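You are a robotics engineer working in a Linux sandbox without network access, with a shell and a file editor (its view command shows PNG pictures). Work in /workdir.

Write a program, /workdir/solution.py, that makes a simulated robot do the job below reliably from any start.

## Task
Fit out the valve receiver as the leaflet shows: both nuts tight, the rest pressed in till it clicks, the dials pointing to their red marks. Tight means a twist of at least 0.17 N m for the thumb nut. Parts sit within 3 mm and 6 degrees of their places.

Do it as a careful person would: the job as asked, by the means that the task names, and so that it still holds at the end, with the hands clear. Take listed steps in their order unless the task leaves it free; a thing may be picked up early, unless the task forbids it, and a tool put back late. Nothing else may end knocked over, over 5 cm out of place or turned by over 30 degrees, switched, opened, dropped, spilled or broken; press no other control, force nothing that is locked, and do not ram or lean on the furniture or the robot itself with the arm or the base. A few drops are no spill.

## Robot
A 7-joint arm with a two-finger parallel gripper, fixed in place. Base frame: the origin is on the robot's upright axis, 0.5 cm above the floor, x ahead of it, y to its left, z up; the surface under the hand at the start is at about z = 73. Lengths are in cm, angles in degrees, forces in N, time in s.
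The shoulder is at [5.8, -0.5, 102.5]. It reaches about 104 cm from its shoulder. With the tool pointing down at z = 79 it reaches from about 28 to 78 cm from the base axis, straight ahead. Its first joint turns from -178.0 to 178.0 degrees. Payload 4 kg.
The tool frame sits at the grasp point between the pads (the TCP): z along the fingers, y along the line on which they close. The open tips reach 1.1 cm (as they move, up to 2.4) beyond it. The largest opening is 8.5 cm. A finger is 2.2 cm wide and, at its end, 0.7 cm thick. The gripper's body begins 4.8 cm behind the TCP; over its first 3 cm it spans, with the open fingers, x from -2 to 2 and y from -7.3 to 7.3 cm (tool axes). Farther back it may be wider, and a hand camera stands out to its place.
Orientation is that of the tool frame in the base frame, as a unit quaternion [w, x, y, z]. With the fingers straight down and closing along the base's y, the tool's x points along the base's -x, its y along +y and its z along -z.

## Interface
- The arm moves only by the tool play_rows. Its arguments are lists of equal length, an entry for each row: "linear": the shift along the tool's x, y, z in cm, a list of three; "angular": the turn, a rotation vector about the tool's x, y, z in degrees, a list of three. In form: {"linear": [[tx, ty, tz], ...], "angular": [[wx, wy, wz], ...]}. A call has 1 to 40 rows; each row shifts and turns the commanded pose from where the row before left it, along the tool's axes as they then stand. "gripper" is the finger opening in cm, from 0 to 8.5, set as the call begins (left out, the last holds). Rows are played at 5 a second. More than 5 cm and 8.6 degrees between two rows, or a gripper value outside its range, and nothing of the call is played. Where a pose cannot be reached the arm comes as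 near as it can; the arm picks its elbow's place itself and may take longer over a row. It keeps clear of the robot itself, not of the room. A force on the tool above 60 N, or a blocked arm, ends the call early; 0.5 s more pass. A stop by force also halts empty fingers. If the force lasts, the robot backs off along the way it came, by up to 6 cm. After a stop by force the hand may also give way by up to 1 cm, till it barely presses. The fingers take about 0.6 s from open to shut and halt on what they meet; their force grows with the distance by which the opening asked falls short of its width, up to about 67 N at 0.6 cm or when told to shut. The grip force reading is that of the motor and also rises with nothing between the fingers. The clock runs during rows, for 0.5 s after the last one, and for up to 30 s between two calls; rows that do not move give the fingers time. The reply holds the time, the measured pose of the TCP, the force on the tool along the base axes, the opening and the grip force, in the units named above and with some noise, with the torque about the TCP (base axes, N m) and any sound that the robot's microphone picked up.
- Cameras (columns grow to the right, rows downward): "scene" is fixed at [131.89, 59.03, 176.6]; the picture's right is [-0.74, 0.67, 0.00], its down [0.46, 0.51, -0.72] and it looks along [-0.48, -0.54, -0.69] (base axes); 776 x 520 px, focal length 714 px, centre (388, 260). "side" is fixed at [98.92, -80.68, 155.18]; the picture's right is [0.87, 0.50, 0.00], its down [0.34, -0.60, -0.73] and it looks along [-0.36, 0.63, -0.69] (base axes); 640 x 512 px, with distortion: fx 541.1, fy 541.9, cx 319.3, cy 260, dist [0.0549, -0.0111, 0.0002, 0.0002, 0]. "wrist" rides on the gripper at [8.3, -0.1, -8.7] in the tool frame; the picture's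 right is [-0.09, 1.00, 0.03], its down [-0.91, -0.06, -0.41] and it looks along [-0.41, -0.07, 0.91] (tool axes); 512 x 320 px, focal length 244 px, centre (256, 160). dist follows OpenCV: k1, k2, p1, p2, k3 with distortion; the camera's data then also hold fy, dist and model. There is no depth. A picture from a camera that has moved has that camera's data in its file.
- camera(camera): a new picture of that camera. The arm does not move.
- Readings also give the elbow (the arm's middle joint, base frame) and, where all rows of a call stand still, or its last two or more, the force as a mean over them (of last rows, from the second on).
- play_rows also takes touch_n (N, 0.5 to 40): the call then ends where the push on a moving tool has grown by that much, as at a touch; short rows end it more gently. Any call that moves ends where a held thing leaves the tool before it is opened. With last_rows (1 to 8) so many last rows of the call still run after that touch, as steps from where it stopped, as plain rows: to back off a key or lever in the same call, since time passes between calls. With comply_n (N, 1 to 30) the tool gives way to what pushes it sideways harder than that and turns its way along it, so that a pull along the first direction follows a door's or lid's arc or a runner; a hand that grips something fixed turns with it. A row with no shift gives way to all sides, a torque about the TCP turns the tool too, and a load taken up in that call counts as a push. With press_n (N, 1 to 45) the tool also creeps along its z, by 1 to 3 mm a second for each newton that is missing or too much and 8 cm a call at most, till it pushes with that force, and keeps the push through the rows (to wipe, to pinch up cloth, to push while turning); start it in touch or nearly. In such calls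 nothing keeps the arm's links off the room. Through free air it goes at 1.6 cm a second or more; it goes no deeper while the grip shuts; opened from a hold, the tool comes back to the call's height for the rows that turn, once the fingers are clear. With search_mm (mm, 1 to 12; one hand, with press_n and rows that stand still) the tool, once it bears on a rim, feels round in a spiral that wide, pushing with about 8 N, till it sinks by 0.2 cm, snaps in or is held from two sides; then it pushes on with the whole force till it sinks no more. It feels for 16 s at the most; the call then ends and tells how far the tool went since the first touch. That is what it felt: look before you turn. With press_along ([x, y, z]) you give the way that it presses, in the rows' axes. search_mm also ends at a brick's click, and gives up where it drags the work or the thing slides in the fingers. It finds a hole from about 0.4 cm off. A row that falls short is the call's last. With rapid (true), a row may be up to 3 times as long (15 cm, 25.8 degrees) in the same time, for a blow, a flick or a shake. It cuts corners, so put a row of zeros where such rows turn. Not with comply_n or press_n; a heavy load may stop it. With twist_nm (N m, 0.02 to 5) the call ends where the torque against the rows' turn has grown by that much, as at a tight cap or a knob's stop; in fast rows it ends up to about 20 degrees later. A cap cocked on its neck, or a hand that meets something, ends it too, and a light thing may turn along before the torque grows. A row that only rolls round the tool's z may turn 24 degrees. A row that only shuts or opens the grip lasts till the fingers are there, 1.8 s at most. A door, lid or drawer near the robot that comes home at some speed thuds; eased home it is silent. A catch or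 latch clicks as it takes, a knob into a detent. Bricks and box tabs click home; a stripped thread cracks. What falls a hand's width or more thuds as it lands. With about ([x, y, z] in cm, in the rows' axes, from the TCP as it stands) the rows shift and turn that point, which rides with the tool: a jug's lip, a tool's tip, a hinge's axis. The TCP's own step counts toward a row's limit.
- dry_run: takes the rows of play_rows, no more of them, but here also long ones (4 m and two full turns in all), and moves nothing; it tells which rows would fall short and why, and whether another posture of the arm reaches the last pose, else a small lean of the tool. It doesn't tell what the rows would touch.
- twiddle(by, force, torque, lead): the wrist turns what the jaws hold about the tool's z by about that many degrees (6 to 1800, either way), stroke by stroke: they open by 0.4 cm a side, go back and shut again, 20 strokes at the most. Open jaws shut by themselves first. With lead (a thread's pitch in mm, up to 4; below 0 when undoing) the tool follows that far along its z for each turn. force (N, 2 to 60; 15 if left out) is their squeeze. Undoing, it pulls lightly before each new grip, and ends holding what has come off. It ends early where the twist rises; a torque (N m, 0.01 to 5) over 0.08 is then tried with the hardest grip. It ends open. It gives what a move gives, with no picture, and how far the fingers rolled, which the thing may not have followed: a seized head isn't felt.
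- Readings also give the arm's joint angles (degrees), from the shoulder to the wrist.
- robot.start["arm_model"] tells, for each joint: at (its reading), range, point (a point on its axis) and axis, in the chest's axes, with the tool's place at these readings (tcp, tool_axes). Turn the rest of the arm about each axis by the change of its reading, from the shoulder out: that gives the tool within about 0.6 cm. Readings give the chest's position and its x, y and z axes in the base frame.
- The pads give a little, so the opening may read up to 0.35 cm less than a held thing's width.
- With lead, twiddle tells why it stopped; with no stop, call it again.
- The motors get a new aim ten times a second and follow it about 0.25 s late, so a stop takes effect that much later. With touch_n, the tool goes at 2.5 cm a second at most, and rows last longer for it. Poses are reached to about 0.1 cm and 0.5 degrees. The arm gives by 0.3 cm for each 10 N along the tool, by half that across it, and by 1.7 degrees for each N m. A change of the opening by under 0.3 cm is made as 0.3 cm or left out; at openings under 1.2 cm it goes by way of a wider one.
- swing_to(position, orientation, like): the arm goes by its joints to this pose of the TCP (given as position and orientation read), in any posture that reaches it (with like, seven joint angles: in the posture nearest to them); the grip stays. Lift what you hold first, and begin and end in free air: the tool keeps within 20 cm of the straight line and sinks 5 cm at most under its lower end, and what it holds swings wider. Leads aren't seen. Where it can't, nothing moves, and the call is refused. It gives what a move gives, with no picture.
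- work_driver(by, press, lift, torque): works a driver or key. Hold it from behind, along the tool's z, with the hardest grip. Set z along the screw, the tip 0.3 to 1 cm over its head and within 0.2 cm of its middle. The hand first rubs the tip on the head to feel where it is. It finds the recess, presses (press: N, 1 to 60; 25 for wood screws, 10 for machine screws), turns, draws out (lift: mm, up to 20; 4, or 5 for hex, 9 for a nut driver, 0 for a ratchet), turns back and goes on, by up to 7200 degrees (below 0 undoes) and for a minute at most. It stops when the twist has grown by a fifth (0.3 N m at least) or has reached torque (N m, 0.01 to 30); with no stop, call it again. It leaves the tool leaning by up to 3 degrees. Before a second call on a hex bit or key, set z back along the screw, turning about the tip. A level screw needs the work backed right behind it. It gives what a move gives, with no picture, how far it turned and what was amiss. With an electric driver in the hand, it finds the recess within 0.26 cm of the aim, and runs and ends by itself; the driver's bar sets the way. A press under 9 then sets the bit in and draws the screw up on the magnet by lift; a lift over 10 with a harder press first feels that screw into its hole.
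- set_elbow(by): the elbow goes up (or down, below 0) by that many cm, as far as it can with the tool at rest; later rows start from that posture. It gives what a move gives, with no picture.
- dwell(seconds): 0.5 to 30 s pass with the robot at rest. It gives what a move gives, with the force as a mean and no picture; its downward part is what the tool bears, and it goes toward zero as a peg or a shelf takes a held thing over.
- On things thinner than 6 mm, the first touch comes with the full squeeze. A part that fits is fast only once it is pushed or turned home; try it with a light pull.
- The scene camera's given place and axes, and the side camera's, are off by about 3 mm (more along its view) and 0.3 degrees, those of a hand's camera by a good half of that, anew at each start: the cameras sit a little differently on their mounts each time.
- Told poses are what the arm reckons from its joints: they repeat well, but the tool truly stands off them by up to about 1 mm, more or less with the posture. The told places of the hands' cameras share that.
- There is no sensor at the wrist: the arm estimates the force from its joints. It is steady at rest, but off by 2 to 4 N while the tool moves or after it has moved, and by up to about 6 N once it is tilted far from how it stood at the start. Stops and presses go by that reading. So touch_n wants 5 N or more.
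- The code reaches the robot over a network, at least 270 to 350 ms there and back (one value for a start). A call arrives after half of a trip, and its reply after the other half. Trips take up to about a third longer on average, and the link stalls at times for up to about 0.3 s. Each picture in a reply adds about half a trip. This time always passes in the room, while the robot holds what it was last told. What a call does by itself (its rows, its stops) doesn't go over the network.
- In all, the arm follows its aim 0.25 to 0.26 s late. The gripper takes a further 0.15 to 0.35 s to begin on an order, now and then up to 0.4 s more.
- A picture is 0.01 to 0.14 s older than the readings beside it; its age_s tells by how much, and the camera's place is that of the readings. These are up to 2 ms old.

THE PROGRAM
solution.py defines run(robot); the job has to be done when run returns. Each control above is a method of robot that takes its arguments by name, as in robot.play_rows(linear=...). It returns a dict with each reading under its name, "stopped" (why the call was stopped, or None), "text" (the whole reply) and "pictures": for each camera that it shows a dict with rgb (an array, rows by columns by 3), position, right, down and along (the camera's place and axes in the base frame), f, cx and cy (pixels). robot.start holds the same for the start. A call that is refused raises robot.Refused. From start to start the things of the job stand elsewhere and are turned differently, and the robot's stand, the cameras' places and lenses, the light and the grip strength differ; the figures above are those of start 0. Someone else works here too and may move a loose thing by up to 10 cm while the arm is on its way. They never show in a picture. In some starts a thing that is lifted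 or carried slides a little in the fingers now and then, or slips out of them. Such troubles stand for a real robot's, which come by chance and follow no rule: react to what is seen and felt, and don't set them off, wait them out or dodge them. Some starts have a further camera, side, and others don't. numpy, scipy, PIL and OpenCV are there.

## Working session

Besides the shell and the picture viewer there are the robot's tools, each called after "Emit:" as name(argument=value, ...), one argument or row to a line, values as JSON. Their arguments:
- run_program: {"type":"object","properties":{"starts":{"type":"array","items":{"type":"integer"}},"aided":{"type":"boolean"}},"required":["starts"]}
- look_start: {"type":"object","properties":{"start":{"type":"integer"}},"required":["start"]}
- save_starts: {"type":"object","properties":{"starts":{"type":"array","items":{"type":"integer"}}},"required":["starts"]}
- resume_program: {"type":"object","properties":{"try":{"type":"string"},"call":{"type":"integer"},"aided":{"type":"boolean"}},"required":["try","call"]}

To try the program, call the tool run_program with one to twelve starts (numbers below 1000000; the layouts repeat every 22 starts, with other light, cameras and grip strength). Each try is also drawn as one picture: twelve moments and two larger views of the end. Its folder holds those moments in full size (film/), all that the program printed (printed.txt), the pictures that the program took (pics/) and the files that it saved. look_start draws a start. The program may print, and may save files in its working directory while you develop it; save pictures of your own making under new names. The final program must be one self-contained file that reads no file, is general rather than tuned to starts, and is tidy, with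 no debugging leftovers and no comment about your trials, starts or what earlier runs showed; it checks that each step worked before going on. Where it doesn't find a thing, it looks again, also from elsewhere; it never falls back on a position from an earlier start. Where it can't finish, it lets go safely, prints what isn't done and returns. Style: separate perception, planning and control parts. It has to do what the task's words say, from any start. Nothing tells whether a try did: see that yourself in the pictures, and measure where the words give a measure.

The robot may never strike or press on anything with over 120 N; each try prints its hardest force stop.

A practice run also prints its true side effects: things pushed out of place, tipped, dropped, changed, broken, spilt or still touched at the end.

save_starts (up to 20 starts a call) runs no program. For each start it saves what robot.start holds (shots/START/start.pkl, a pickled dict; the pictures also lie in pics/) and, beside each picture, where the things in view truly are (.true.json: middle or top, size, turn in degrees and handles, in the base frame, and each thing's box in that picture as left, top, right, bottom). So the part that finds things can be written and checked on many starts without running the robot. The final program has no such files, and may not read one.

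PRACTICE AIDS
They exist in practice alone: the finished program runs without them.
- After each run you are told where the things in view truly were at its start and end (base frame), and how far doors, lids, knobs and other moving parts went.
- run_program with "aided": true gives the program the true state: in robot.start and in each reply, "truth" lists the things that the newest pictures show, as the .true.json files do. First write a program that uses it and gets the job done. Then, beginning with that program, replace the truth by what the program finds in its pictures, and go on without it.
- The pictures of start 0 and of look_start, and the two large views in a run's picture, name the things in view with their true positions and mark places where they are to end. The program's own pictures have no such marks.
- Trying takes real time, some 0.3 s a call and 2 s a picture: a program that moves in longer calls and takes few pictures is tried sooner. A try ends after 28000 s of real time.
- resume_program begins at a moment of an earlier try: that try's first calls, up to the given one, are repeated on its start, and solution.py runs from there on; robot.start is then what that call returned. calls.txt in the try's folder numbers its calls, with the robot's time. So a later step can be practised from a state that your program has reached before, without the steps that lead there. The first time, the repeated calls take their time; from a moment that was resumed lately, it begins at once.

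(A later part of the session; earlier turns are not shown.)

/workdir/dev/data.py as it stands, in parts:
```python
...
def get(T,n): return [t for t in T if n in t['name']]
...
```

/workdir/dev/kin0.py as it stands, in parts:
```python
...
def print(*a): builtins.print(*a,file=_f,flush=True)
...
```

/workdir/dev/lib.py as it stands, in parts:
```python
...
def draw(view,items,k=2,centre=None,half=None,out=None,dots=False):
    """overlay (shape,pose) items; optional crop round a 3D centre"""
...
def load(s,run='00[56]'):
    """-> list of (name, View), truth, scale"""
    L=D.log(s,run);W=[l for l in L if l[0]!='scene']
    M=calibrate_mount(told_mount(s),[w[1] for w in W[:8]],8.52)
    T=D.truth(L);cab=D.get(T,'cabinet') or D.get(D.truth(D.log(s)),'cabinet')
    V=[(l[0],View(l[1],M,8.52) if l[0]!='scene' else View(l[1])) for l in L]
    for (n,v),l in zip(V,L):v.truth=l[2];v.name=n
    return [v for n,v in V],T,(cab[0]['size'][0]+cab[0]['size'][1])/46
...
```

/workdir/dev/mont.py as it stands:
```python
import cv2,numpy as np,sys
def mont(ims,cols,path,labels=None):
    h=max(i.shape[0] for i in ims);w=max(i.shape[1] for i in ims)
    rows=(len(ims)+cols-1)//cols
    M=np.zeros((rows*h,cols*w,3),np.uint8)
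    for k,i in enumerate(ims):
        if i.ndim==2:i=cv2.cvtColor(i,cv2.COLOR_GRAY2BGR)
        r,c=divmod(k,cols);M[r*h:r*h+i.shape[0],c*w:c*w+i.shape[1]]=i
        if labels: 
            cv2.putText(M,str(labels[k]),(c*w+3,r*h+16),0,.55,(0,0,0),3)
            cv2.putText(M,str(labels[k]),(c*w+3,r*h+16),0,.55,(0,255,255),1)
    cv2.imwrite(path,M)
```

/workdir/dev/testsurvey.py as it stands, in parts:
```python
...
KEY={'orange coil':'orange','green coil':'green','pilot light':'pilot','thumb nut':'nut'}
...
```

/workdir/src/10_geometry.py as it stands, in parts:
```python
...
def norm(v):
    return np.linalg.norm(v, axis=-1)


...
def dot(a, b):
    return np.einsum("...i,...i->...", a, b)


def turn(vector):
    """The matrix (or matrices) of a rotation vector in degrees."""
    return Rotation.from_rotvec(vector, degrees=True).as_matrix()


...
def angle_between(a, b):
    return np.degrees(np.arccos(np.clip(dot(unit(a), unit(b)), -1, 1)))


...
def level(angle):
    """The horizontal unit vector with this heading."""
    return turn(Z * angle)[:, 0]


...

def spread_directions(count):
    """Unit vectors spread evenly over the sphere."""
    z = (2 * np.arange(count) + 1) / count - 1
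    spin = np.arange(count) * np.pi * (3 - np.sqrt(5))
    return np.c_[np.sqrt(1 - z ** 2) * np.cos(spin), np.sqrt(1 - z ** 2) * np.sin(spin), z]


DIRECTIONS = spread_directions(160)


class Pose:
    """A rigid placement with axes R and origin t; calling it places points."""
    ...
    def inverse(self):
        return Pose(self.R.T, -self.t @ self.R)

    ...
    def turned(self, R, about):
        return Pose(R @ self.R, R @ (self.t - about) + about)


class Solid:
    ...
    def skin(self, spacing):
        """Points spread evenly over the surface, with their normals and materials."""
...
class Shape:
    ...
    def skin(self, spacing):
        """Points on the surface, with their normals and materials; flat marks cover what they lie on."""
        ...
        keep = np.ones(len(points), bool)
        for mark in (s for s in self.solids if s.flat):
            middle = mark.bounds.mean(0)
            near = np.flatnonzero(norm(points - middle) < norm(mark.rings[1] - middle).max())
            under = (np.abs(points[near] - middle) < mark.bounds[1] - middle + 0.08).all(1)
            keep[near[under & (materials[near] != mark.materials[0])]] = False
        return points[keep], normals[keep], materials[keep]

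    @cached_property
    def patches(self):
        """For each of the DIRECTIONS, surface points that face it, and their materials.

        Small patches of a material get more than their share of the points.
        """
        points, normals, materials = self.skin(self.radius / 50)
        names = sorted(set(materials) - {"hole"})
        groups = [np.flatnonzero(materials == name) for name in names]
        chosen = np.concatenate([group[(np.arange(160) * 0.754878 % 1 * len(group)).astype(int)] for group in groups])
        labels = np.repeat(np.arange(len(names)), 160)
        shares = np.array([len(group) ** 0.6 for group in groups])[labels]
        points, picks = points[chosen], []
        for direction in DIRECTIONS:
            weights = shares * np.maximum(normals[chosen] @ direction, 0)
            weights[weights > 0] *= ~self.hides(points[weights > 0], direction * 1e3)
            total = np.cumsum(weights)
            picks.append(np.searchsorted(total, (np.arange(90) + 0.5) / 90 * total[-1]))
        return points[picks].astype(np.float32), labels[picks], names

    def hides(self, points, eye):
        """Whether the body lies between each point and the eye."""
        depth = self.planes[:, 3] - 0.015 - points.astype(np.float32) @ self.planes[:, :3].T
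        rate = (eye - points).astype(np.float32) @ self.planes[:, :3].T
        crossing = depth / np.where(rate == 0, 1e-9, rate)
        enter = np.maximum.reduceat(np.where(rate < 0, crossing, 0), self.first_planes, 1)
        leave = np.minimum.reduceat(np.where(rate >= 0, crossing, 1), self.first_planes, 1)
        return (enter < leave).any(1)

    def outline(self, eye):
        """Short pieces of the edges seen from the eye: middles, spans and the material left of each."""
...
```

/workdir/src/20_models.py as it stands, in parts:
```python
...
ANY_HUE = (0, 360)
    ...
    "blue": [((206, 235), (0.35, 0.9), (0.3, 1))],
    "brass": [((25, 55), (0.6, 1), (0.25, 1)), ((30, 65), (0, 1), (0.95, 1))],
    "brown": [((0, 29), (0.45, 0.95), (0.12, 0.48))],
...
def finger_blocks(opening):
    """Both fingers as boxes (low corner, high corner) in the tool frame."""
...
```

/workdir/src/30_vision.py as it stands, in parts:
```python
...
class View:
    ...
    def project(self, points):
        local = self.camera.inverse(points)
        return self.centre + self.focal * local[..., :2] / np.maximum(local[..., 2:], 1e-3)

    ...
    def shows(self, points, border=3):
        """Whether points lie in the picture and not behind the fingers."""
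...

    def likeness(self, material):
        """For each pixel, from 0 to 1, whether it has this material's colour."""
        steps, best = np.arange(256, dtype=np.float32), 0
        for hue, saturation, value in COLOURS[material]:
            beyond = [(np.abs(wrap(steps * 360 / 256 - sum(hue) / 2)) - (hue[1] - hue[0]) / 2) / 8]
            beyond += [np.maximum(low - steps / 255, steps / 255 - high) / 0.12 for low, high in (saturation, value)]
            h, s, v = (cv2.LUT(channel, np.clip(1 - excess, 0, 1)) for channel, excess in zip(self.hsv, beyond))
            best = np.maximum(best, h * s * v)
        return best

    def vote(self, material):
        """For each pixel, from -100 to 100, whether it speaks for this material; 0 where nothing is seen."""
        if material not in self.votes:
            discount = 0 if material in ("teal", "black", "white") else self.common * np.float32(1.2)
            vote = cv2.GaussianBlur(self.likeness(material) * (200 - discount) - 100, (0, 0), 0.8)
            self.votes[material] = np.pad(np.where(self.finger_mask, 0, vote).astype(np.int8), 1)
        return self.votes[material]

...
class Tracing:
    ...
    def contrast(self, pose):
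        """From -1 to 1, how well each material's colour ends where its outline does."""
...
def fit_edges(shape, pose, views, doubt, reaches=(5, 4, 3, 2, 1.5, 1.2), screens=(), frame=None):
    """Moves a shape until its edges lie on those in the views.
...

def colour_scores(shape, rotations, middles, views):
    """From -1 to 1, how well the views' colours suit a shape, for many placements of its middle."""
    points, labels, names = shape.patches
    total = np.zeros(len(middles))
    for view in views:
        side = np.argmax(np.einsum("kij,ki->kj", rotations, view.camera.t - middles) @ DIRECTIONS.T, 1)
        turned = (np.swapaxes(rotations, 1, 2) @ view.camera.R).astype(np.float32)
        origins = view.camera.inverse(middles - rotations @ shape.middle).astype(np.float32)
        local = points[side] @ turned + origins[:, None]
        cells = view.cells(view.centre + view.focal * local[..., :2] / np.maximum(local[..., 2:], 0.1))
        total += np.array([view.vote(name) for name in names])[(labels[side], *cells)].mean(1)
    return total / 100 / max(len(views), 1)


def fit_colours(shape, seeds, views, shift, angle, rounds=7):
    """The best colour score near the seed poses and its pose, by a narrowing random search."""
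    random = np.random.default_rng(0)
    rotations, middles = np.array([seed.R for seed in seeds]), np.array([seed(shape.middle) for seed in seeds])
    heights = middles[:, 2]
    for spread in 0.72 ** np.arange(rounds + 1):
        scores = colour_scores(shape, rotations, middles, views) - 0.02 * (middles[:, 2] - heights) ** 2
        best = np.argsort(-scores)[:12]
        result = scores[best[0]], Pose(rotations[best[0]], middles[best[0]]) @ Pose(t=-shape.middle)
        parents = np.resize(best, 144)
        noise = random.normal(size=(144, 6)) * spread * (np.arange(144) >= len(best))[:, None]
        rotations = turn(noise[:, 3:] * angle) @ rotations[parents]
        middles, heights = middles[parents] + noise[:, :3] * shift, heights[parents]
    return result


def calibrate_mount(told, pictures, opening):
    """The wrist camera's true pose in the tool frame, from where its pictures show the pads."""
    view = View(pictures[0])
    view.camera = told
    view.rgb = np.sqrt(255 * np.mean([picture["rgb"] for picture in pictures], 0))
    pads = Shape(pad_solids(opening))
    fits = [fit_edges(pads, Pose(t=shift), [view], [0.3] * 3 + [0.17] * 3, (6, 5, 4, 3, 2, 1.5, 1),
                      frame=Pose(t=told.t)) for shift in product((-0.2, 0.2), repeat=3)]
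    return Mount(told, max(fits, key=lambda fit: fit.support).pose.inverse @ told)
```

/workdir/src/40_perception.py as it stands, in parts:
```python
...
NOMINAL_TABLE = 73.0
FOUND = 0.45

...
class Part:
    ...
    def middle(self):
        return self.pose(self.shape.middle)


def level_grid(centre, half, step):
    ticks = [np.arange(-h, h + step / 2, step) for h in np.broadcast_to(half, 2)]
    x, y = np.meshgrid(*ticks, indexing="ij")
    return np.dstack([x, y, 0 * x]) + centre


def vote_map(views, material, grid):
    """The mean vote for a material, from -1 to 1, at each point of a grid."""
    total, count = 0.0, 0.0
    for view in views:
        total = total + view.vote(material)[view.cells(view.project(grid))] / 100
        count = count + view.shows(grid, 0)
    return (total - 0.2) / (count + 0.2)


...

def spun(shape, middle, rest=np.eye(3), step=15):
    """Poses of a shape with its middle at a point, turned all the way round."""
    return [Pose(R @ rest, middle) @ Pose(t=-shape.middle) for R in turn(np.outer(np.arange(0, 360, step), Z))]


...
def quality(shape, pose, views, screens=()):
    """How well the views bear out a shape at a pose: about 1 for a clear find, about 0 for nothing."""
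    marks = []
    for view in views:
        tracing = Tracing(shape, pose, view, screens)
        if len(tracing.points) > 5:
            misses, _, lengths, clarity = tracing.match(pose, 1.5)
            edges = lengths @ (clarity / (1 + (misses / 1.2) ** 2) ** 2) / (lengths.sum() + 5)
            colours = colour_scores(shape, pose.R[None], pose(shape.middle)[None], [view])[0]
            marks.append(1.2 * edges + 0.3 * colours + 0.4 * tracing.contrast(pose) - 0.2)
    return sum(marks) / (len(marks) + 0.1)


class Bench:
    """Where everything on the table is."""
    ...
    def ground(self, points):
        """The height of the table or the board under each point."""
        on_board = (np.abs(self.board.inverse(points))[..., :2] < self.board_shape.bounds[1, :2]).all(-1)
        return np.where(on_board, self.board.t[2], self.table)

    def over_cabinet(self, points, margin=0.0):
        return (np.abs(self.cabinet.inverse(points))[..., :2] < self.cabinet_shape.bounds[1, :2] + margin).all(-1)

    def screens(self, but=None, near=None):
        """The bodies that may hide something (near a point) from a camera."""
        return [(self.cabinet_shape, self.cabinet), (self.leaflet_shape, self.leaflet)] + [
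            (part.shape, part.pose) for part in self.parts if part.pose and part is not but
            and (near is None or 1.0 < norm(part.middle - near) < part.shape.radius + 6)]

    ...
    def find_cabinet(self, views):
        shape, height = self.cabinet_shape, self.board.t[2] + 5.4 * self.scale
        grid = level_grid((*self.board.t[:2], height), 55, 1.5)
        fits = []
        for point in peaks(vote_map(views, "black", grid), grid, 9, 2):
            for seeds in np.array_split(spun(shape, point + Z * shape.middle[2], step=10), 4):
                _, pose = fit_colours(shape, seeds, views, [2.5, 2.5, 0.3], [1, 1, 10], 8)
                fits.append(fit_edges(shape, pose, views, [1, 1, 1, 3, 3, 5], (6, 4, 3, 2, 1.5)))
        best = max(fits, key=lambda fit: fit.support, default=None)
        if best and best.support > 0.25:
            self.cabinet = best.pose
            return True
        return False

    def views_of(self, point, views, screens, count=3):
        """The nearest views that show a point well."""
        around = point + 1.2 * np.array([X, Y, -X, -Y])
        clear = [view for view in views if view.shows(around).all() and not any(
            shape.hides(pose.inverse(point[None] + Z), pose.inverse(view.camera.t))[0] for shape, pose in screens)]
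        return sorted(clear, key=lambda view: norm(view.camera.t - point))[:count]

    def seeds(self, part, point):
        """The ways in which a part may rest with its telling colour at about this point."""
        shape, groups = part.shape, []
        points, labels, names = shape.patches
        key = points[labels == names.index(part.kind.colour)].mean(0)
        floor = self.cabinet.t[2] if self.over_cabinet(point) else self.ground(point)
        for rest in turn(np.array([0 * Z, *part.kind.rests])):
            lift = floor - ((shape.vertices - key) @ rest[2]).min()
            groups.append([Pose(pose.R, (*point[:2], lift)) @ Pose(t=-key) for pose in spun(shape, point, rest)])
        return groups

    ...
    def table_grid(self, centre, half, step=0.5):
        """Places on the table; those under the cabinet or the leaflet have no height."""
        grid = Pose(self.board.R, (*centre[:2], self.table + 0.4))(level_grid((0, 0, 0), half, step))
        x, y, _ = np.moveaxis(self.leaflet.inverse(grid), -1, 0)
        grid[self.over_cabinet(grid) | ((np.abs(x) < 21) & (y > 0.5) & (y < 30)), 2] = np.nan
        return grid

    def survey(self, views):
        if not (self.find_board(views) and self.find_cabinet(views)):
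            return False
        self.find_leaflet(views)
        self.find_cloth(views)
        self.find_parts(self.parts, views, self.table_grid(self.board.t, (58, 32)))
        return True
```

View /workdir/tmp/a.png

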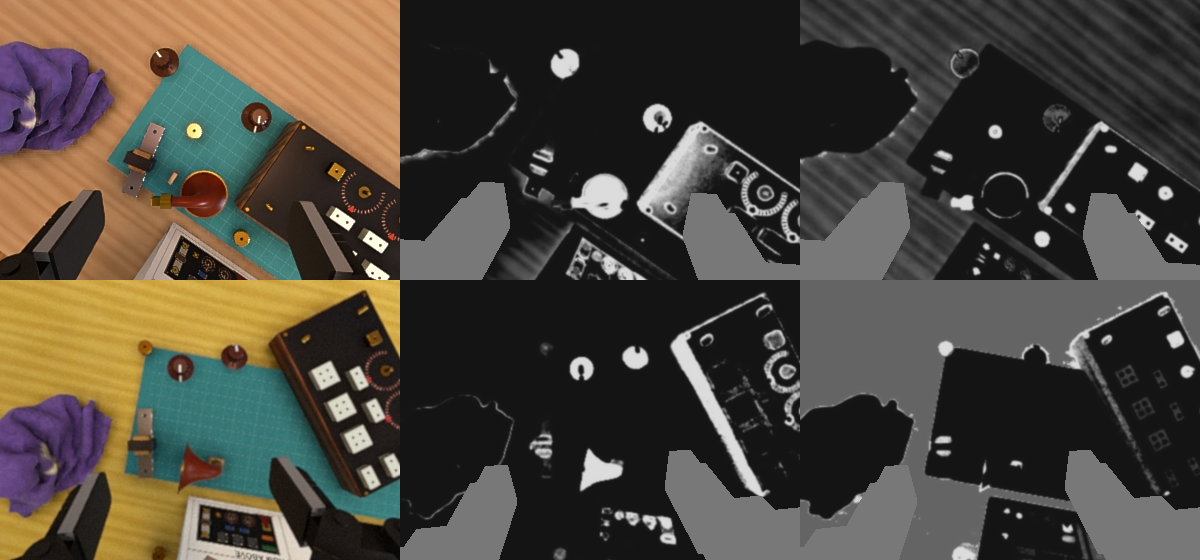

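```bash
cd /workdir && python - <<'EOF'
s=open('src/40_perception.py').read()
a=s.index('def vote_map');b=s.index('def spun')
s=s[:a]+'''def vote_map(views, material, grid, known=()):
    """The mean vote for a material, from -1 to 1, at each point of a grid; known bodies don't count."""
    total, count = 0.0, 0.0
    for view in views:
        cells = view.cells(view.project(grid))
        unexplained = view.uncovered(known)[cells]
        total = total + view.vote(material)[cells] / 100 * unexplained
        count = count + unexplained
    return (total - 0.2) / (count + 0.2)


def peaks(values, grid, radius):
    """The strengths and grid points of blobs of about this radius."""
    cells = radius / norm(grid[0, 1] - grid[0, 0])
    blobs = cv2.GaussianBlur(values, (0, 0), 0.5 * cells) - 0.8 * cv2.GaussianBlur(values, (0, 0), 1.5 * cells)
    tops = (blobs >= cv2.dilate(blobs, np.ones((2 * int(cells) + 1,) * 2))) & (blobs > 0)
    return list(zip(blobs[tops], grid[tops]))


def strongest(finds, apart, count):
    """The points of the strongest finds, no two closer on the table than apart."""
    points = []
    for _, point in sorted(finds, key=lambda find: -find[0]):
        if len(points) < count and all(norm((point - other)[:2]) > apart for other in points):
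            points.append(point)
    return points


'''+s[b:]
s=s.replace('for point in peaks(vote_map(views, "black", grid), grid, 9, 2):','for point in strongest(peaks(vote_map(views, "black", grid), grid, 10), 8, 2):')
a=s.index('    def seeds(');b=s.index('    def survey')
s=s[:a]+'''    def floor(self, points):
        return np.where(self.over_cabinet(points), self.cabinet.t[2], self.ground(points))

    def oddness(self, part, pose):
        """A penalty for a pose in which the part would float, sink into the bench or stand on edge."""
        points = pose(part.shape.vertices)
        clearance = (points[:, 2] - (self.floor if self.over_cabinet(points).all() else self.ground)(points)).min()
        ups = [0 * Z + R[2] for R in turn(np.array([0 * Z, *part.kind.rests]))]
        if part.kind.period == 180:
            lean = min(angle_between(np.abs(pose.R[2]), np.abs(up)) for up in ups)
        else:
            lean = min(abs(angle_between(pose.axis, Z) - angle_between(up, Z)) for up in ups)
        return 0.3 * max(-0.35 - clearance, clearance - 0.6, 0) + min((lean / 80) ** 2, 0.15)

    def resting(self, part):
        """The ways in which a part may rest on level ground, with its telling colour over the origin."""
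        points, labels, names = part.shape.patches
        key = points[labels == names.index(part.kind.colour)].mean(0)
        return [Pose(rest, -rest @ key - Z * ((part.shape.vertices - key) @ rest[2]).min())
                for rest in turn(np.array([0 * Z, *part.kind.rests]))], key

    def fitted(self, part, pose, views, screens=(), reaches=(3, 2, 1.5)):
        """The (quality, pose) of a part after its edges are fitted."""
        pose = fit_edges(part.shape, pose, views, [0.3] * 3 + [8] * 3, reaches, screens).pose
        return quality(part.shape, pose, views, screens) - self.oddness(part, pose), pose

    def sharpen(self, part, pose, views, screens):
        """The best (quality, pose) among a pose, tipped versions of it and those that look much the same."""
        def best_of(poses):
            return max((self.fitted(part, pose, views, screens, (4, 3, 2, 1.5, 1.2)) for pose in poses),
                       key=lambda pair: pair[0])

        body = part.shape.solids[0].bounds.mean(0)
        _, pose = best_of([pose] + [pose.turned(turn(level(a) * 14), pose(body)) for a in (0, 120, 240)])
        twins = [pose @ Pose().turned(turn(vector), body) for vector in part.kind.twins]
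        if len(twins) > 3:
            twins.sort(key=lambda twin: -quality(part.shape, twin, views))
        return best_of([pose] + twins[:3])

    def candidates(self, part, views, places):
        """The best (quality, pose, views) of a part near each of the places."""
        found = []
        for point in places:
            seen = self.views_of(point, views, self.screens(part, point))
            rough = []
            for rest in self.resting(part)[0] if seen else []:
                seeds = [Pose(turn(Z * a), (*point[:2], self.floor(point))) @ rest for a in range(0, 360, 10)]
                rough.append(fit_colours(part.shape, seeds, seen, np.array([0.2, 0.2, 0.1]) * part.shape.radius,
                                         [3, 3, 15]))
            enough = max([score - 0.15 for score, _ in rough] + [-0.1])
            found += [(*self.fitted(part, pose, seen), seen) for score, pose in rough if score > enough]
        return found

    def is_free(self, part, pose):
        """Whether a part could be at a pose without being inside another one."""
        points = pose(part.shape.skin(0.5)[0])
        return not any(other.shape.holds(other.pose.inverse(points), 0.3).mean() > 0.3
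                       for other in self.parts if other is not part and other.pose)

    def places(self, part, views, grid, count):
        """Where over a grid of table points the part's telling colour shows."""
        x, y, _ = np.moveaxis(self.leaflet.inverse(grid), -1, 0)
        open_table = ~self.over_cabinet(grid) & ((np.abs(x) > 21) | (y < 0.5))
        rests, key = self.resting(part)
        finds = []
        for height in {round(rest(key)[2] + 0.5) for rest in rests}:
            votes = vote_map(views, part.kind.colour, grid + Z * height, self.screens())
            finds += peaks(np.where(open_table, votes, -1), grid + Z * height, min(0.55 * part.shape.radius, 2.5))
        return strongest(finds, 1.2, count)

    def find_parts(self, parts, views, centre, half):
        """Looks for these parts round a point, the large ones first and the clearest finds first."""
        grid = Pose(self.board.R, (*centre[:2], self.table + 0.4))(level_grid((0, 0, 0), half, 0.5))
        for part in parts:
            part.pose, part.quality = None, 0.0
        for least in (6, 3.5, 2.5, 0):
            wanted = [part for part in parts if part.pose is None and part.shape.radius > least * self.scale]
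            finds = [(kind, *find) for kind, part in {part.kind: part for part in wanted}.items()
                     for find in self.candidates(part, views, self.places(part, views, grid, 6))]
            for kind, mark, pose, seen in sorted(finds, key=lambda find: -find[1]):
                part = next((part for part in wanted if part.kind is kind and part.pose is None), None)
                if part and mark > FOUND - 0.15 and self.is_free(part, pose):
                    mark, pose = self.sharpen(part, pose, seen, self.screens(part, pose(part.shape.middle)))
                    if mark > FOUND:
                        part.pose, part.quality = pose, mark

'''+s[b:]
s=s.replace("self.find_parts(self.parts, views, self.table_grid(self.board.t, (58, 32)))","self.find_parts(self.parts, views, self.board.t, (58, 32))").replace('FOUND = 0.45','FOUND = 0.35').replace("[0 * Z + R[2] for","[R[2] for")
open('src/40_perception.py','w').write(s)
s=open('src/30_vision.py').read()
a=s.index('    @cached_property\n    def finger_mask');b=s.index('    @cached_property\n    def tones')
s=s[:a]+'''    def shadow(self, clouds):
        """The pixels covered by the convex hulls of these clouds of points."""
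        mask = np.zeros(self.rgb.shape[:2], np.uint8)
        for cloud in clouds:
            if (self.camera.inverse(cloud)[:, 2] > 1).any():
                cv2.fillConvexPoly(mask, cv2.convexHull(self.project(cloud).astype(np.int32)), 1)
        return mask

    @cached_property
    def finger_mask(self):
        blocks = [] if self.opening is None else finger_blocks(self.opening)
        return cv2.dilate(self.shadow(self.tool(corners(block)) for block in blocks), np.ones((7, 7))) > 0

    def uncovered(self, bodies):
        """Which cells of a map of votes show neither these placed shapes nor the fingers."""
        covered = self.shadow(pose(cloud) for shape, pose in bodies for cloud in shape.hulls)
        return np.pad((covered == 0) & ~self.finger_mask, 1)

'''+s[b:]
s=s.replace("np.maximum(local[..., 2:], 1e-3)","np.maximum(local[..., 2:], 1.0)")
open('src/30_vision.py','w').write(s)
s=open('src/10_geometry.py').read()
s=s.replace('''    def hides(''','''    @cached_property
    def hulls(self):
        """Clouds of vertices whose convex hulls make up the body."""
        return [s.rings[k:k + 3].reshape(-1, 3) for s in self.solids if not s.flat
                for k in range(1, len(s.rings) - 2, 2)]

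    def holds(self, points, margin=0.0):
        """Whether each point lies in the body, or within the margin of it."""
        outside = points @ self.planes[:, :3].T - self.planes[:, 3]
        return np.maximum.reduceat(outside, self.first_planes, 1).min(1) < margin

    def hides(''')
s=s.replace('''def spread_directions''','''def corners(bounds):
    """The eight corners of a box given by its lowest and highest one."""
    return np.array(list(product(*np.transpose(bounds))))


def spread_directions''')
open('src/10_geometry.py','w').write(s)
EOF
(python dev/testsurvey.py 1 2 3 4 5 6 29 8 31 10 11 > tmp/o1 & python dev/testsurvey.py 12 22 13 14 15 16 17 18 19 20 > tmp/o2; wait; cat tmp/o1 tmp/o2)
```

```text
1 True 7.4s 1.001 -0.08 [ 0.01  0.09 -0.19] [-1.14 13.18] 749 ['thumb nut d=0.3 tilt 0+54 q=0.58', 'dial d=1.9 tilt 12+157 q=0.64'] minq 0.58
2 True 7.6s 1.001 -0.12 [ 0.11  0.19 -0.11] [ 0.01 13.04] 767 ['thumb nut MISSING', 'dial MISSING'] minq 0.62
3 True 10.0s 0.998 -0.09 [-0.03 -0.06 -0.19] [ 1.78 13.43] 698 ['transformer MISSING', 'dial d=17.3 tilt 0+153 q=0.40'] minq 0.40
4 True 7.6s 1.002 0.02 [-0.07  0.1  -0.13] [-0.   13.02] 764 ['thumb nut d=0.3 tilt 0+53 q=0.41', 'condenser d=0.1 tilt 90-85 q=0.59', 'dial d=1.9 tilt 0+178 q=0.77', 'dial MISSING'] minq 0.41
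5 True 8.1s 1.001 -0.07 [-0.07  0.06 -0.19] [-1.55 13.27] 711 ['thumb nut d=42.5 tilt 0+83 q=0.62', 'thumb nut d=48.4 tilt 0+102 q=0.64', 'condenser d=0.4 tilt 90-83 q=0.58', 'orange coil d=2.2 tilt 91-1 q=0.54', 'gold valve MISSING', 'horn d=2.9 tilt 0+8 q=0.38'] minq 0.38
6 True 8.1s 1.001 -0.02 [-0.18  0.08 -0.06] [-0.06 12.99] 714 ['thumb nut d=0.6 tilt 0+83 q=0.61', 'thumb nut d=0.5 tilt 0+50 q=0.48', 'condenser MISSING', 'dial d=1.8 tilt 0+172 q=0.52'] minq 0.48
29 True 7.2s 1.0 -0.04 [-0.11 -0.05 -0.16] [-0.02 13.02] 710 ['thumb nut d=0.4 tilt 0+109 q=0.53', 'dial MISSING', 'pilot light d=1.0 tilt 87-80 q=0.38'] minq 0.38
8 True 9.4s 1.001 -0.04 [-0.04  0.02 -0.2 ] [ 0.02 13.  ] 751 ['dial MISSING'] minq 0.47
31 True 8.0s 1.003 0.01 [ 0.03  0.06 -0.04] [-0.03 13.02] 707 ['thumb nut d=44.5 tilt 0+88 q=0.60', 'thumb nut d=0.8 tilt 0+112 q=0.38'] minq 0.38
10 True 9.3s 1.003 -0.02 [ 0.01  0.04 -0.27] [ 0.06 13.  ] 706 ['transformer MISSING', 'thumb nut d=41.3 tilt 0+84 q=0.63', 'thumb nut d=35.4 tilt 0+84 q=0.62', 'condenser d=1.3 tilt 90-74 q=0.49', 'condenser MISSING', 'dial d=2.1 tilt 0+177 q=0.52', 'orange coil d=2.0 tilt 63+52 q=0.81'] minq 0.49
11 True 7.8s 1.003 -0.12 [ 0.09  0.19 -0.19] [-0.02 13.05] 738 ['thumb nut d=0.5 tilt 0+107 q=0.47', 'condenser d=0.8 tilt 110-76 q=0.67', 'dial d=0.5 tilt 0+142 q=0.40'] minq 0.40
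12 True 8.6s 1.005 -0.11 [ 0.09  0.02 -0.17] [-0.02 13.08] 742 ['thumb nut MISSING', 'condenser d=0.8 tilt 116-106 q=0.52', 'dial MISSING'] minq 0.52
22 True 7.8s 1.001 -0.1 [ 0.03 -0.05 -0.26] [-0.03 13.03] 703 ['thumb nut d=33.7 tilt 0+93 q=0.67', 'thumb nut d=44.3 tilt 0+97 q=0.59', 'gold valve MISSING'] minq 0.59
13 True 8.1s 1.002 -0.05 [-0.    0.14 -0.17] [ 0.06 13.03] 709 ['thumb nut MISSING', 'condenser d=0.2 tilt 113-16 q=0.58', 'dial MISSING', 'dial MISSING'] minq 0.58
14 True 8.4s 1.0 -0.01 [-0.01 -0.03 -0.22] [ 0.04 13.  ] 690 ['thumb nut d=0.6 tilt 90-70 q=0.65', 'thumb nut d=0.3 tilt 0+48 q=0.63'] minq 0.54
15 True 9.1s 1.002 -0.02 [ 0.    0.13 -0.18] [-1.33 12.9 ] 709 ['thumb nut d=0.4 tilt 0+70 q=0.47', 'thumb nut d=0.5 tilt 0+61 q=0.50'] minq 0.41
16 True 8.0s 1.003 -0.08 [ 0.18  0.11 -0.21] [ 0.31 13.15] 706 ['thumb nut d=40.4 tilt 0+81 q=0.68', 'thumb nut d=0.3 tilt 0+58 q=0.65'] minq 0.65
17 True 9.1s 1.0 -0.02 [-0.01 -0.18 -0.2 ] [-0.05 12.99] 728 ['thumb nut d=0.5 tilt 0+56 q=0.57', 'thumb nut d=0.4 tilt 0+53 q=0.52', 'pilot light MISSING'] minq 0.52
18 True 9.1s 1.002 -0.02 [ 0.05 -0.11 -0.21] [ 0.02 13.03] 708 ['thumb nut d=0.3 tilt 0+52 q=0.42'] minq 0.42
19 True 7.8s 1.001 0.04 [-0.09  0.04 -0.13] [ 0.04 13.01] 724 ['dial d=0.3 tilt 0+131 q=0.44', 'dial MISSING'] minq 0.44
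20 True 8.0s 1.001 -0.02 [-0.06  0.06 -0.06] [ 0.86 13.35] 756 ['thumb nut d=44.9 tilt 0+92 q=0.72', 'thumb nut d=49.2 tilt 0+82 q=0.60', 'condenser d=1.0 tilt 90-62 q=0.50', 'orange coil MISSING', 'gold valve MISSING'] minq 0.50
```

```bash
cd /workdir && cat > tmp/t6.py <<'EOF'
import sys;sys.path.insert(0,'/workdir/dev')
from lib import *
from testsurvey import KEY
s=int(sys.argv[1])
V,T,sc=load(s);W=[v for v in V if v.name=='survey'];B=Bench();B.survey(W)
for name in sys.argv[2:]:
    ps=[p for p in B.parts if name in p.kind.name]
    for p in ps:p.pose=None
    ts=D.get(T,name);print([(t['centre'],t['tilt']) for t in ts])
    grid = Pose(B.board.R, (*B.board.t[:2], B.table + 0.4))(level_grid((0, 0, 0), (58,32), 0.5))
    for pt in B.places(p,W,grid,6):
        print(pt,[(round(q,2),round(B.oddness(p,po),2),po(p.shape.middle),int(angle_between(po.axis,Z)),len(se),colour_scores(p.shape,po.R[None],po(p.shape.middle)[None],se)) for q,po,se in B.candidates(p,W,[pt])])
EOF
python tmp/t6.py 4 dial nut | sed 's/np.float64//g; s/array//g'
```

```text
[([47.7, 52.0, 76.2], 0), ([34.0, 68.5, 75.5], 0)]
[47.07 51.53 75.82] [((-0.05), (0.39), ([46.77, 52.06, 75.03]), 121, 3, ([0.7]))]
[34.57 67.79 75.82] [((0.78), (0.42), ([33.9 , 68.57, 73.68]), 177, 3, ([0.79])), ((0.27), (0.24), ([34.79, 68.3 , 74.72]), 129, 3, ([0.77]))]
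[68.63 33.6  75.82] [((0.08), (0.11), ([68.72, 34.01, 75.64]), 111, 3, ([0.32]))]
[72.92 33.85 75.82] [((0.0), (0.03), ([71.9 , 34.54, 75.65]), 165, 3, ([0.16])), ((0.01), (0.0), ([71.52, 34.28, 75.96]), 125, 3, ([0.22]))]
[-7.78 57.36 76.82] []
[59.55  5.05 75.82] [((0.06), (0.04), ([60.85,  4.77, 75.73]), 120, 3, ([0.39]))]
[([41.1, 47.4, 76.0], 0), ([19.8, 44.3, 75.3], 0)]
[20.01 44.45 75.82] [((0.96), (0.01), ([19.75, 44.27, 75.09]), 7, 2, ([0.75])), ((0.56), (0.02), ([19.54, 44.48, 75.26]), 78, 2, ([0.86]))]
[41.31 47.52 76.82] [((0.38), (0.11), ([40.92, 47.43, 76.27]), 63, 3, ([0.12]))]
[-7.7  58.06 76.82] []
[ 56.33 -21.98  75.82] []
[ 57.9  -23.93  76.82] [((0.29), (0.01), ([ 57.57, -25.17,  75.48]), 6, 1, ([0.71])), ((0.14), (0.01), ([ 57.98, -25.02,  75.72]), 81, 1, ([0.68]))]
[-5.58 54.63 75.82] []
```

```bash
cd /workdir && python - <<'EOF'
s=open('src/40_perception.py').read()
s=s.replace('''            edges = lengths @ (clarity / (1 + (misses / 1.2) ** 2) ** 2) / (lengths.sum() + 5)
''','''            rim = cv2.arcLength(cv2.convexHull(view.project(pose(tracing.points)).astype(np.float32)), True)
            edges = lengths @ (clarity / (1 + (misses / 1.2) ** 2) ** 2 - 0.2) / (rim + 5)
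''').replace("1.2 * edges + 0.3 * colours + 0.4 * tracing.contrast(pose) - 0.2","edges + 0.3 * colours + 0.4 * tracing.contrast(pose)")
s=s.replace('''            enough = max([score - 0.15 for score, _ in rough] + [-0.1])
''','').replace("if score > enough]","if score > 0]")
s=s.replace("return 0.3 * max(-0.35 - clearance, clearance - 0.6, 0)","return max(0.8 * (-0.3 - clearance), 0.3 * (clearance - 0.6), 0)")
s=s.replace("[0.3] * 3 + [8] * 3, reaches","[0.3] * 3 + [5] * 3, reaches")
open('src/40_perception.py','w').write(s)
s=open('src/20_models.py').read()
s=s.replace("((30, 65), (0, 1), (0.95, 1))]","((33, 65), (0.35, 1), (0.85, 1)),\n              (ANY_HUE, (0, 0.4), (0.98, 1))]")
open('src/20_models.py','w').write(s)
s=open('src/30_vision.py').read()
s=s.replace("- 0.02 * (middles[:, 2] - heights) ** 2","- 0.05 * (middles[:, 2] - heights) ** 2")
open('src/30_vision.py','w').write(s)
EOF
cat > dev/both.sh <<'EOF'
python $1 1 2 3 4 5 6 29 8 31 10 11 > /workdir/tmp/o1 2>&1 & python $1 12 22 13 14 15 16 17 18 19 20 > /workdir/tmp/o2 2>&1; wait; cat /workdir/tmp/o1 /workdir/tmp/o2
EOF
sed -i "s/,round(B.scale\/sc,3).*len(B.cloth),/,/" dev/testsurvey.py; sh dev/both.sh dev/testsurvey.py
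```

```text
1 True 7.8s [] minq 0.71
2 True 8.0s ['thumb nut d=12.5 tilt 0+92 q=0.66'] minq 0.63
3 True 10.8s ['transformer MISSING', 'green coil d=0.8 tilt 0+7 q=0.78', 'horn MISSING'] minq 0.55
4 True 9.2s ['horn MISSING'] minq 0.70
5 True 9.1s ['orange coil d=2.2 tilt 91-2 q=0.67', 'gold valve MISSING', 'horn MISSING'] minq 0.66
6 True 8.7s ['thumb nut d=0.3 tilt 0+18 q=0.89'] minq 0.51
29 True 7.8s [] minq 0.65
8 True 9.0s [] minq 0.50
31 True 8.6s [] minq 0.64
10 True 9.7s ['transformer MISSING', 'thumb nut d=35.4 tilt 0+84 q=0.66', 'condenser d=1.3 tilt 90-74 q=0.48', 'orange coil d=2.0 tilt 63+52 q=0.86'] minq 0.48
11 True 8.2s ['thumb nut d=39.1 tilt 0+98 q=0.64', 'condenser MISSING'] minq 0.64
12 True 7.8s [] minq 0.69
22 True 7.6s ['orange coil d=0.8 tilt 91+1 q=0.72', 'gold valve d=0.7 tilt 85+5 q=0.37'] minq 0.37
13 True 8.9s ['horn d=0.5 tilt 0+10 q=0.71'] minq 0.62
14 True 8.6s ['thumb nut d=0.5 tilt 90-83 q=0.64'] minq 0.56
15 True 8.9s ['pilot light MISSING'] minq 0.51
16 True 8.0s ['pilot light MISSING'] minq 0.77
17 True 9.6s [] minq 0.45
18 True 9.1s [] minq 0.59
19 True 8.1s [] minq 0.75
20 True 8.1s ['thumb nut d=44.9 tilt 0+88 q=0.86', 'orange coil MISSING', 'gold valve MISSING'] minq 0.60
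```

```bash
cd /workdir && (python tmp/t6.py 3 transformer horn;python tmp/t6.py 5 orange horn; python tmp/t6.py 20 orange gold; python tmp/t6.py 16 pilot; python tmp/t6.py 11 condenser) | sed 's/np.float64//g; s/array//g; s/[()]//g' | grep -v '\[\]$' | cut -c1-250
```

```text
[[50.2, 21.6, 76.3], 0]
[ 68.09 -22.25  76.81] [-0.82, 0.78, [ 65.78, -22.39,  76.03], 10, 3, [0.22], -0.14, 0.01, [ 67.07, -18.36,  76.87], 98, 3, [0.27], -0.26, 0.21, [ 67.22, -17.01,  79.27], 43, 3, [0.41]]
[41.63 32.43 76.8 ] [-0.17, 0.02, [40.47, 32.77, 75.47], 3, 3, [0.06], -0.39, 0.27, [42.67, 30.97, 74.98], 95, 3, [0.17], -0.52, 0.44, [42.34, 33.15, 78.08], 41, 3, [0.19]]
[46.66 32.42 79.8 ] [-0.26, 0.12, [45.9 , 35.1 , 75.08], 2, 3, [0.14], -0.22, 0.01, [46.21, 35.07, 75.43], 84, 3, [0.21], -0.26, 0.1, [45.68, 34.57, 78.49], 41, 3, [0.14]]
[66.7   2.23 75.8 ] [-0.2, 0.01, [70.17,  1.17, 76.57], 6, 3, [-0.07], 0.05, 0.0, [66.17, -3.16, 76.49], 85, 3, [0.34], -3.18, 3.15, [70.69, -0.22, 80.52], 37, 3, [0.23]]
[46.01 33.86 76.8 ] [-0.33, 0.19, [45.83, 35.09, 75.06], 2, 3, [0.14], -0.16, 0.03, [44.81, 34.94, 75.95], 96, 3, [0.27], -0.51, 0.37, [46.74, 34.56, 77.88], 36, 3, [0.19]]
[53.79 -9.59 75.81] [-0.19, 0.0, [ 57.65, -12.54,  76.48], 1, 3, [0.25], -0.14, 0.15, [ 57.12, -11.32,  75.94], 95, 3, [0.42], -0.14, 0.01, [ 57.53, -10.87,  80.17], 39, 3, [0.27]]
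[[49.8, 11.0, 79.8], 0]
[48.66 12.02 77.81] [0.14, 0.21, [47.61, 12.69, 79.16], 4, 1, [0.42], -0.77, 0.73, [47.21, 11.75, 77.24], 101, 1, [-0.13], 0.03, 0.13, [47.81,  9.89, 76.69], 63, 1, [0.3], 0.06, 0.0, [46.84,  9.83, 76.68], 78, 1, [0.03]]
[[55.0, -53.2, 75.1], 91]
[ 19.24 -64.64  76.03] [0.08, 0.02, [ 19.5 , -65.92,  76.56], 10, 1, [0.47], 0.04, 0.0, [ 16.07, -66.07,  74.44], 90, 1, [0.47], -0.09, 0.06, [ 16.49, -66.77,  75.32], 69, 1, [0.6]]
[ 55.12 -52.69  76.03] [-0.28, 0.3, [ 53.76, -50.86,  76.62], 2, 3, [-0.04], 0.67, 0.0, [ 54.07, -51.26,  75.13], 89, 3, [0.2], -0.08, 0.04, [ 53.83, -51.34,  76.06], 71, 3, [0.03]]
[ 21.78 -64.4   79.03] [0.06, 0.04, [ 20.11, -64.44,  77.04], 15, 1, [0.35], -0.03, 0.01, [ 17.31, -64.81,  74.42], 84, 1, [0.39], -0.02, 0.0, [ 17.64, -65.  ,  75.53], 78, 1, [0.4]]
[ 21.37 -68.38  79.03] [0.06, 0.03, [ 19.53, -66.53,  76.77], 12, 1, [0.45], 0.05, 0.03, [ 16.85, -65.75,  74.74], 89, 1, [0.48], -0.0, 0.04, [ 17.64, -67.61,  76.16], 77, 1, [0.53]]
[ 26.83 -84.    75.03] [0.08, 0.01, [ 27.63, -84.64,  76.46], 8, 1, [0.28], -0.27, 0.17, [ 24.83, -84.42,  73.93], 85, 1, [0.05], -0.16, 0.0, [ 26.37, -85.39,  75.55], 81, 1, [0.04]]
[[50.5, -7.3, 79.8], 0]
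[49.8  -5.92 78.02] [0.31, 0.02, [49.  , -5.25, 79.32], 10, 1, [0.3], -0.2, 0.2, [47.25, -7.35, 77.28], 93, 1, [-0.03], 0.24, 0.01, [47.9 , -6.98, 76.91], 83, 1, [0.15], -0.38, 0.5, [47.26, -6.14, 76.17], 75, 1, [0.31]]
[[45.9, -23.1, 74.3], 100]
[ 39.26 -42.1   78.48] [-0.0, 0.01, [ 39.03, -43.88,  76.11], 9, 1, [0.46], -0.52, 0.43, [ 36.06, -44.32,  73.38], 78, 1, [0.27], 0.08, 0.03, [ 38.15, -46.03,  75.74], 85, 1, [0.49]]
[27.89 50.04 76.48] [0.03, 0.02, [26.94, 49.26, 76.32], 11, 1, [0.59], 0.12, 0.01, [24.61, 49.56, 73.82], 82, 1, [0.55], 0.11, 0.0, [24.48, 49.8 , 74.92], 75, 1, [0.64]]
[52.17 -8.26 74.48] [-0.02, 0.01, [51.23, -7.66, 75.53], 76, 2, [0.12]]
[ 38.24 -43.59  76.48] [0.07, 0.08, [ 38.88, -43.57,  76.14], 21, 1, [0.51], 0.02, 0.01, [ 37.27, -47.53,  74.01], 85, 1, [0.64], 0.08, 0.02, [ 38.95, -46.64,  74.76], 77, 1, [0.57]]
[28.87 49.03 78.48] [0.0, 0.03, [27.26, 50.23, 76.52], 13, 1, [0.5], 0.15, 0.0, [25.08, 49.25, 74.45], 87, 1, [0.53], 0.1, 0.01, [24.57, 49.77, 74.94], 72, 1, [0.64]]
[[71.2, -24.6, 75.2], 74]
[ 37.12 -12.57  75.48] [-0.0, 0.0, [33.74, -9.93, 77.35], 4, 1, [0.01], -0.1, 0.0, [ 33.72, -11.84,  74.65], 82, 1, [-0.04]]
[71.7  -6.5  78.48] [-4.89, 4.99, [75.98, -5.98, 76.59], 15, 3, [0.42]]
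[[61.3, -37.8, 74.3], 87]
[ 61.26 -38.77  74.12] [0.16, 0.26, [ 61.12, -38.63,  74.6 ], 7, 3, [0.37], 0.27, 0.0, [ 62.26, -38.41,  74.49], 92, 3, [0.39]]
[ 50.31 -30.94  74.12] [-0.07, 0.1, [ 50.93, -31.07,  74.8 ], 3, 3, [0.03], 0.12, 0.0, [ 51.3 , -30.7 ,  74.45], 91, 3, [0.26]]
[ 62.43 -43.37  74.12] [0.05, 0.0, [ 62.74, -44.32,  74.37], 87, 3, [0.]]
[ 50.35 -43.98  74.12] [0.04, 0.0, [ 49.73, -42.96,  74.29], 90, 3, [0.21]]
[ 23.42 -55.53  74.12] [-0.13, 0.14, [ 22.51, -55.54,  73.07], 94, 1, [0.03]]
[ 24.99 -54.64  76.12] [-0.02, 0.0, [ 23.61, -54.01,  73.28], 84, 1, [0.03]]
[[59.4, -32.0, 74.8], 90, [67.8, -39.4, 74.6], 110]
[ 67.88 -39.83  74.55] [0.16, 0.36, [ 67.79, -39.75,  74.37], 16, 3, [0.74], -0.02, 0.38, [ 68.55, -39.8 ,  73.96], 97, 3, [0.53]]
[ 59.92 -31.76  74.56] [-0.02, 0.66, [ 59.74, -31.42,  74.7 ], 6, 3, [0.92], 1.03, 0.0, [ 59.5 , -31.96,  74.6 ], 92, 3, [0.78]]
```

```bash
cd /workdir && python - <<'EOF'
s=open('src/30_vision.py').read()
a=s.index('    @cached_property\n    def common');b=s.index('    def likeness')
s=s[:a]+'''    @cached_property
    def table(self):
        """For each pixel, from 0 to 100, whether it has the wood colour that rules the picture's middle."""
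        hue, saturation, value = (channel.astype(np.float32) for channel in self.hsv)
        chroma = np.dstack(cv2.polarToCart(saturation, hue * np.float32(np.pi / 128)))
        column, row = np.random.default_rng(0).normal(self.centre, 70, (4000, 2)).clip(0, self.size - 1).astype(int).T
        wood = self.likeness("table")[row, column] > 0.5
        if wood.sum() < 400:
            return np.zeros(hue.shape, np.uint8)
        samples, bright = chroma[row, column][wood], value[row, column][wood]
        near = norm(samples - np.median(samples, 0)) < 40
        for _ in range(4):
            distance = norm(samples - samples[near].mean(0))
            near = distance <= max(20, np.percentile(distance, 20))
        whiten = np.linalg.cholesky(np.linalg.inv(np.cov(samples[near].T) + 16 * np.eye(2))).astype(np.float32)
        alike = np.clip(2.2 - norm((chroma - samples[near].mean(0)) @ whiten) / 2, 0, 1)
        return (100 * alike * np.interp(value / np.median(bright[near]), [0.3, 0.55, 1.15, 1.4], [0, 1, 1, 0])).astype(np.uint8)

    @cached_property
    def edge_votes(self):
        """For eight directions and each pixel, from 0 to 100, whether an edge runs that way close by."""
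        across, down = (cv2.Sobel(self.tones, -1, *order, scale=1 / 8) for order in ((1, 0), (0, 1)))
        xx, yy, xy = dot(across, across), dot(down, down), dot(across, down)
        votes = []
        for angle in np.arange(8) * np.pi / 4:
            bias = float(np.cos(angle)) * (yy - xx) / 2 - float(np.sin(angle)) * xy
            strength = np.maximum(np.sqrt(np.abs((xx + yy) / 2 + bias)) - np.sqrt(np.abs((xx + yy) / 2 - bias)) - 0.006, 0)
            clarity = cv2.GaussianBlur(100 * strength / (strength + 0.03), (0, 0), 0.7)
            votes.append(np.pad(np.where(self.finger_mask, 0, clarity).astype(np.uint8), 1))
        return np.array(votes)

'''+s[b:]
s=s.replace('''            discount = 0 if material in ("teal", "black", "white") else self.common * np.float32(1.2)
            vote = cv2.GaussianBlur(self.likeness(material) * (200 - discount) - 100, (0, 0), 0.8)''','''            vote = cv2.GaussianBlur(self.likeness(material) * (200 - self.table * np.float32(1.2)) - 100, (0, 0), 0.8)''')
a=s.index('def colour_scores');b=s.index('def calibrate_mount')
s=s[:a]+'''def rough_scores(shape, rotations, middles, views):
    """How well the views' colours (-1 to 1) and edges (0 to 1) suit a shape, for many placements."""
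    points, labels, names = shape.patches
    colours, edges = np.zeros((2, len(middles)))
    for view in views:
        side = np.argmax(np.einsum("kij,ki->kj", rotations, view.camera.t - middles) @ DIRECTIONS.T, 1)
        turned = (np.swapaxes(rotations, 1, 2) @ view.camera.R).astype(np.float32)
        origins = view.camera.inverse(middles - rotations @ shape.middle).astype(np.float32)
        local = np.concatenate([shape.sketches[side], points[side]], 1) @ turned + origins[:, None]
        pixels = view.centre + view.focal * local[..., :2] / np.maximum(local[..., 2:], 0.1)
        starts, ends, inner = np.split(pixels, [SKETCH, 2 * SKETCH], 1)
        colours += np.array([view.vote(name) for name in names])[(labels[side], *view.cells(inner))].mean(1)
        run = np.rint(np.arctan2(*(ends - starts).T[::-1]).T * 8 / np.pi).astype(int) % 8
        edges += view.edge_votes[(run, *view.cells(starts))].mean(1)
    return np.array([colours, edges]) / 100 / max(len(views), 1)


def fit_roughly(shape, seeds, views, shift, angle):
    """The best score near the seed poses and its pose, by a narrowing random search."""
    random = np.random.default_rng(0)
    rotations, middles = np.array([seed.R for seed in seeds]), np.array([seed(shape.middle) for seed in seeds])
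    heights = middles[:, 2]
    for spread, survivors in zip(0.72 ** np.arange(7), (12, 8, 5, 3, 2, 1, 1)):
        brood = max(150 // len(middles), 3)
        parents = np.repeat(np.arange(len(middles)), brood)
        noise = random.normal(size=(len(parents), 6)) * spread * (np.arange(len(parents)) % brood > 0)[:, None]
        rotations = turn(noise[:, 3:] * angle) @ rotations[parents]
        middles, heights = middles[parents] + noise[:, :3] * shift, heights[parents]
        scores = [0.5, 1] @ rough_scores(shape, rotations, middles, views) - 0.03 * (middles[:, 2] - heights) ** 2
        best = scores.reshape(-1, brood).argmax(1) + np.arange(0, len(parents), brood)
        best = best[np.argsort(-scores[best])[:survivors]]
        rotations, middles, heights = rotations[best], middles[best], heights[best]
    return scores[best[0]], Pose(rotations[0], middles[0]) @ Pose(t=-shape.middle)


'''+s[b:]
open('src/30_vision.py','w').write(s)
s=open('src/10_geometry.py').read()
s=s.replace('''    @cached_property
    def hulls''','''    @cached_property
    def sketches(self):
        """For each of the DIRECTIONS, the starts and then the ends of SKETCH pieces of the outline."""
        sketches = []
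        for direction in DIRECTIONS:
            points, spans, _, crease = self.outline(direction * 1e3)
            pick = even_picks(norm(np.cross(spans, direction)) * np.where(crease, 0.3, 1), SKETCH)
            sketches.append(np.vstack([points[pick], points[pick] + spans[pick]]))
        return np.array(sketches, np.float32)

    @cached_property
    def hulls''').replace('''            total = np.cumsum(weights)
            picks.append(np.searchsorted(total, (np.arange(90) + 0.5) / 90 * total[-1]))''','''            picks.append(even_picks(weights, 70))''').replace('''DIRECTIONS = spread_directions(160)
''','''def even_picks(weights, count):
    """Indices drawn evenly in proportion to the weights."""
    total = np.cumsum(weights)
    return np.searchsorted(total, (np.arange(count) + 0.5) / count * total[-1])


DIRECTIONS = spread_directions(160)
SKETCH = 60
''')
open('src/10_geometry.py','w').write(s)
s=open('src/20_models.py').read()
s=s.replace('''    "teal":''','''    "table": [((10, 62), (0.2, 0.85), (0.4, 1))],
    "teal":''')
open('src/20_models.py','w').write(s)
s=open('src/40_perception.py').read()
s=s.replace('fit_colours','fit_roughly').replace("colour_scores(shape, pose.R[None], pose(shape.middle)[None], [view])[0]","rough_scores(shape, pose.R[None], pose(shape.middle)[None], [view])[0, 0]").replace("[1, 1, 10], 8)","[1, 1, 10])").replace("[3, 3, 15]))","[7, 7, 15]))").replace("if score > 0]","if score > 0.25]")
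open('src/40_perception.py','w').write(s)
EOF
sed -i 's/colour_scores/rough_scores/; s/\[None\],se))/[None],se).T)/' tmp/t6.py;  sh dev/both.sh dev/testsurvey.py
```

```text
1 True 9.9s [] minq 0.72
2 True 9.8s [] minq 0.62
3 True 12.4s ['thumb nut d=0.4 tilt 0+75 q=0.64', 'horn MISSING'] minq 0.53
4 True 10.0s ['orange coil d=80.8 tilt 79-40 q=0.59'] minq 0.59
5 True 9.9s ['gold valve MISSING'] minq 0.68
6 True 10.5s ['thumb nut d=0.3 tilt 0+15 q=0.93', 'orange coil d=37.5 tilt 91-73 q=0.86', 'red valve MISSING'] minq 0.51
29 True 9.9s [] minq 0.66
8 True 11.3s ['thumb nut d=30.4 tilt 0+96 q=0.41', 'red valve MISSING'] minq 0.41
31 True 10.6s ['thumb nut d=44.6 tilt 0+88 q=0.67', 'gold valve MISSING'] minq 0.62
10 True 11.4s ['transformer MISSING', 'thumb nut d=35.4 tilt 0+78 q=0.64'] minq 0.57
11 True 11.4s ['thumb nut d=38.6 tilt 0+80 q=0.64', 'orange coil d=84.1 tilt 91-52 q=0.75'] minq 0.64
12 True 10.2s [] minq 0.67
22 True 9.9s ['gold valve d=1.3 tilt 85+3 q=0.36'] minq 0.36
13 True 11.1s ['condenser d=1.1 tilt 113+64 q=0.44'] minq 0.44
14 True 10.5s [] minq 0.58
15 True 10.7s ['pilot light MISSING'] minq 0.51
16 True 10.0s [] minq 0.76
17 True 11.8s [] minq 0.46
18 True 11.1s [] minq 0.62
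19 True 10.0s [] minq 0.75
20 True 11.8s ['transformer MISSING', 'thumb nut d=44.9 tilt 0+92 q=0.86', 'pilot light MISSING', 'gold valve MISSING'] minq 0.72
```

```bash
cd /workdir && cat > tmp/t7.py <<'EOF'
import sys;sys.path.insert(0,'/workdir/dev')
from lib import *
from testsurvey import KEY
ims=[];lab=[]
for s in map(int,sys.argv[1:]):
    V,T,sc=load(s);W=[v for v in V if v.name=='survey'];B=Bench();B.survey(W)
    items=[(p.shape,p.pose) for p in B.parts if p.pose]
    def show(c,l):
        se=B.views_of(c,W,B.screens()[:2]);v=se[0] if se else min(W,key=lambda v:norm(v.camera.t-c))
        ims.append(draw(v,items,centre=c,half=7,out=200));lab.append(f'{s} {l} n{len(se)}')
    for p in B.parts:
        ts=D.get(T,KEY.get(p.kind.name,p.kind.name))
        if p.pose and ts and min(norm(t['centre']-p.middle) for t in ts)>3:show(p.middle,'F '+p.kind.name[:9])
    for k in {p.kind for p in B.parts}:
        for t in D.get(T,KEY.get(k.name,k.name)):
            if min([norm(t['centre']-p.middle) for p in B.parts if p.pose and p.kind is k]+[9])>.8:show(np.array(t['centre']),'M '+k.name[:9])
mont(ims,6,'/workdir/tmp/a.png',lab)
EOF
python tmp/t7.py 4 5 6 8 31 10 11 15 20 22
```

```text
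(no output)
```

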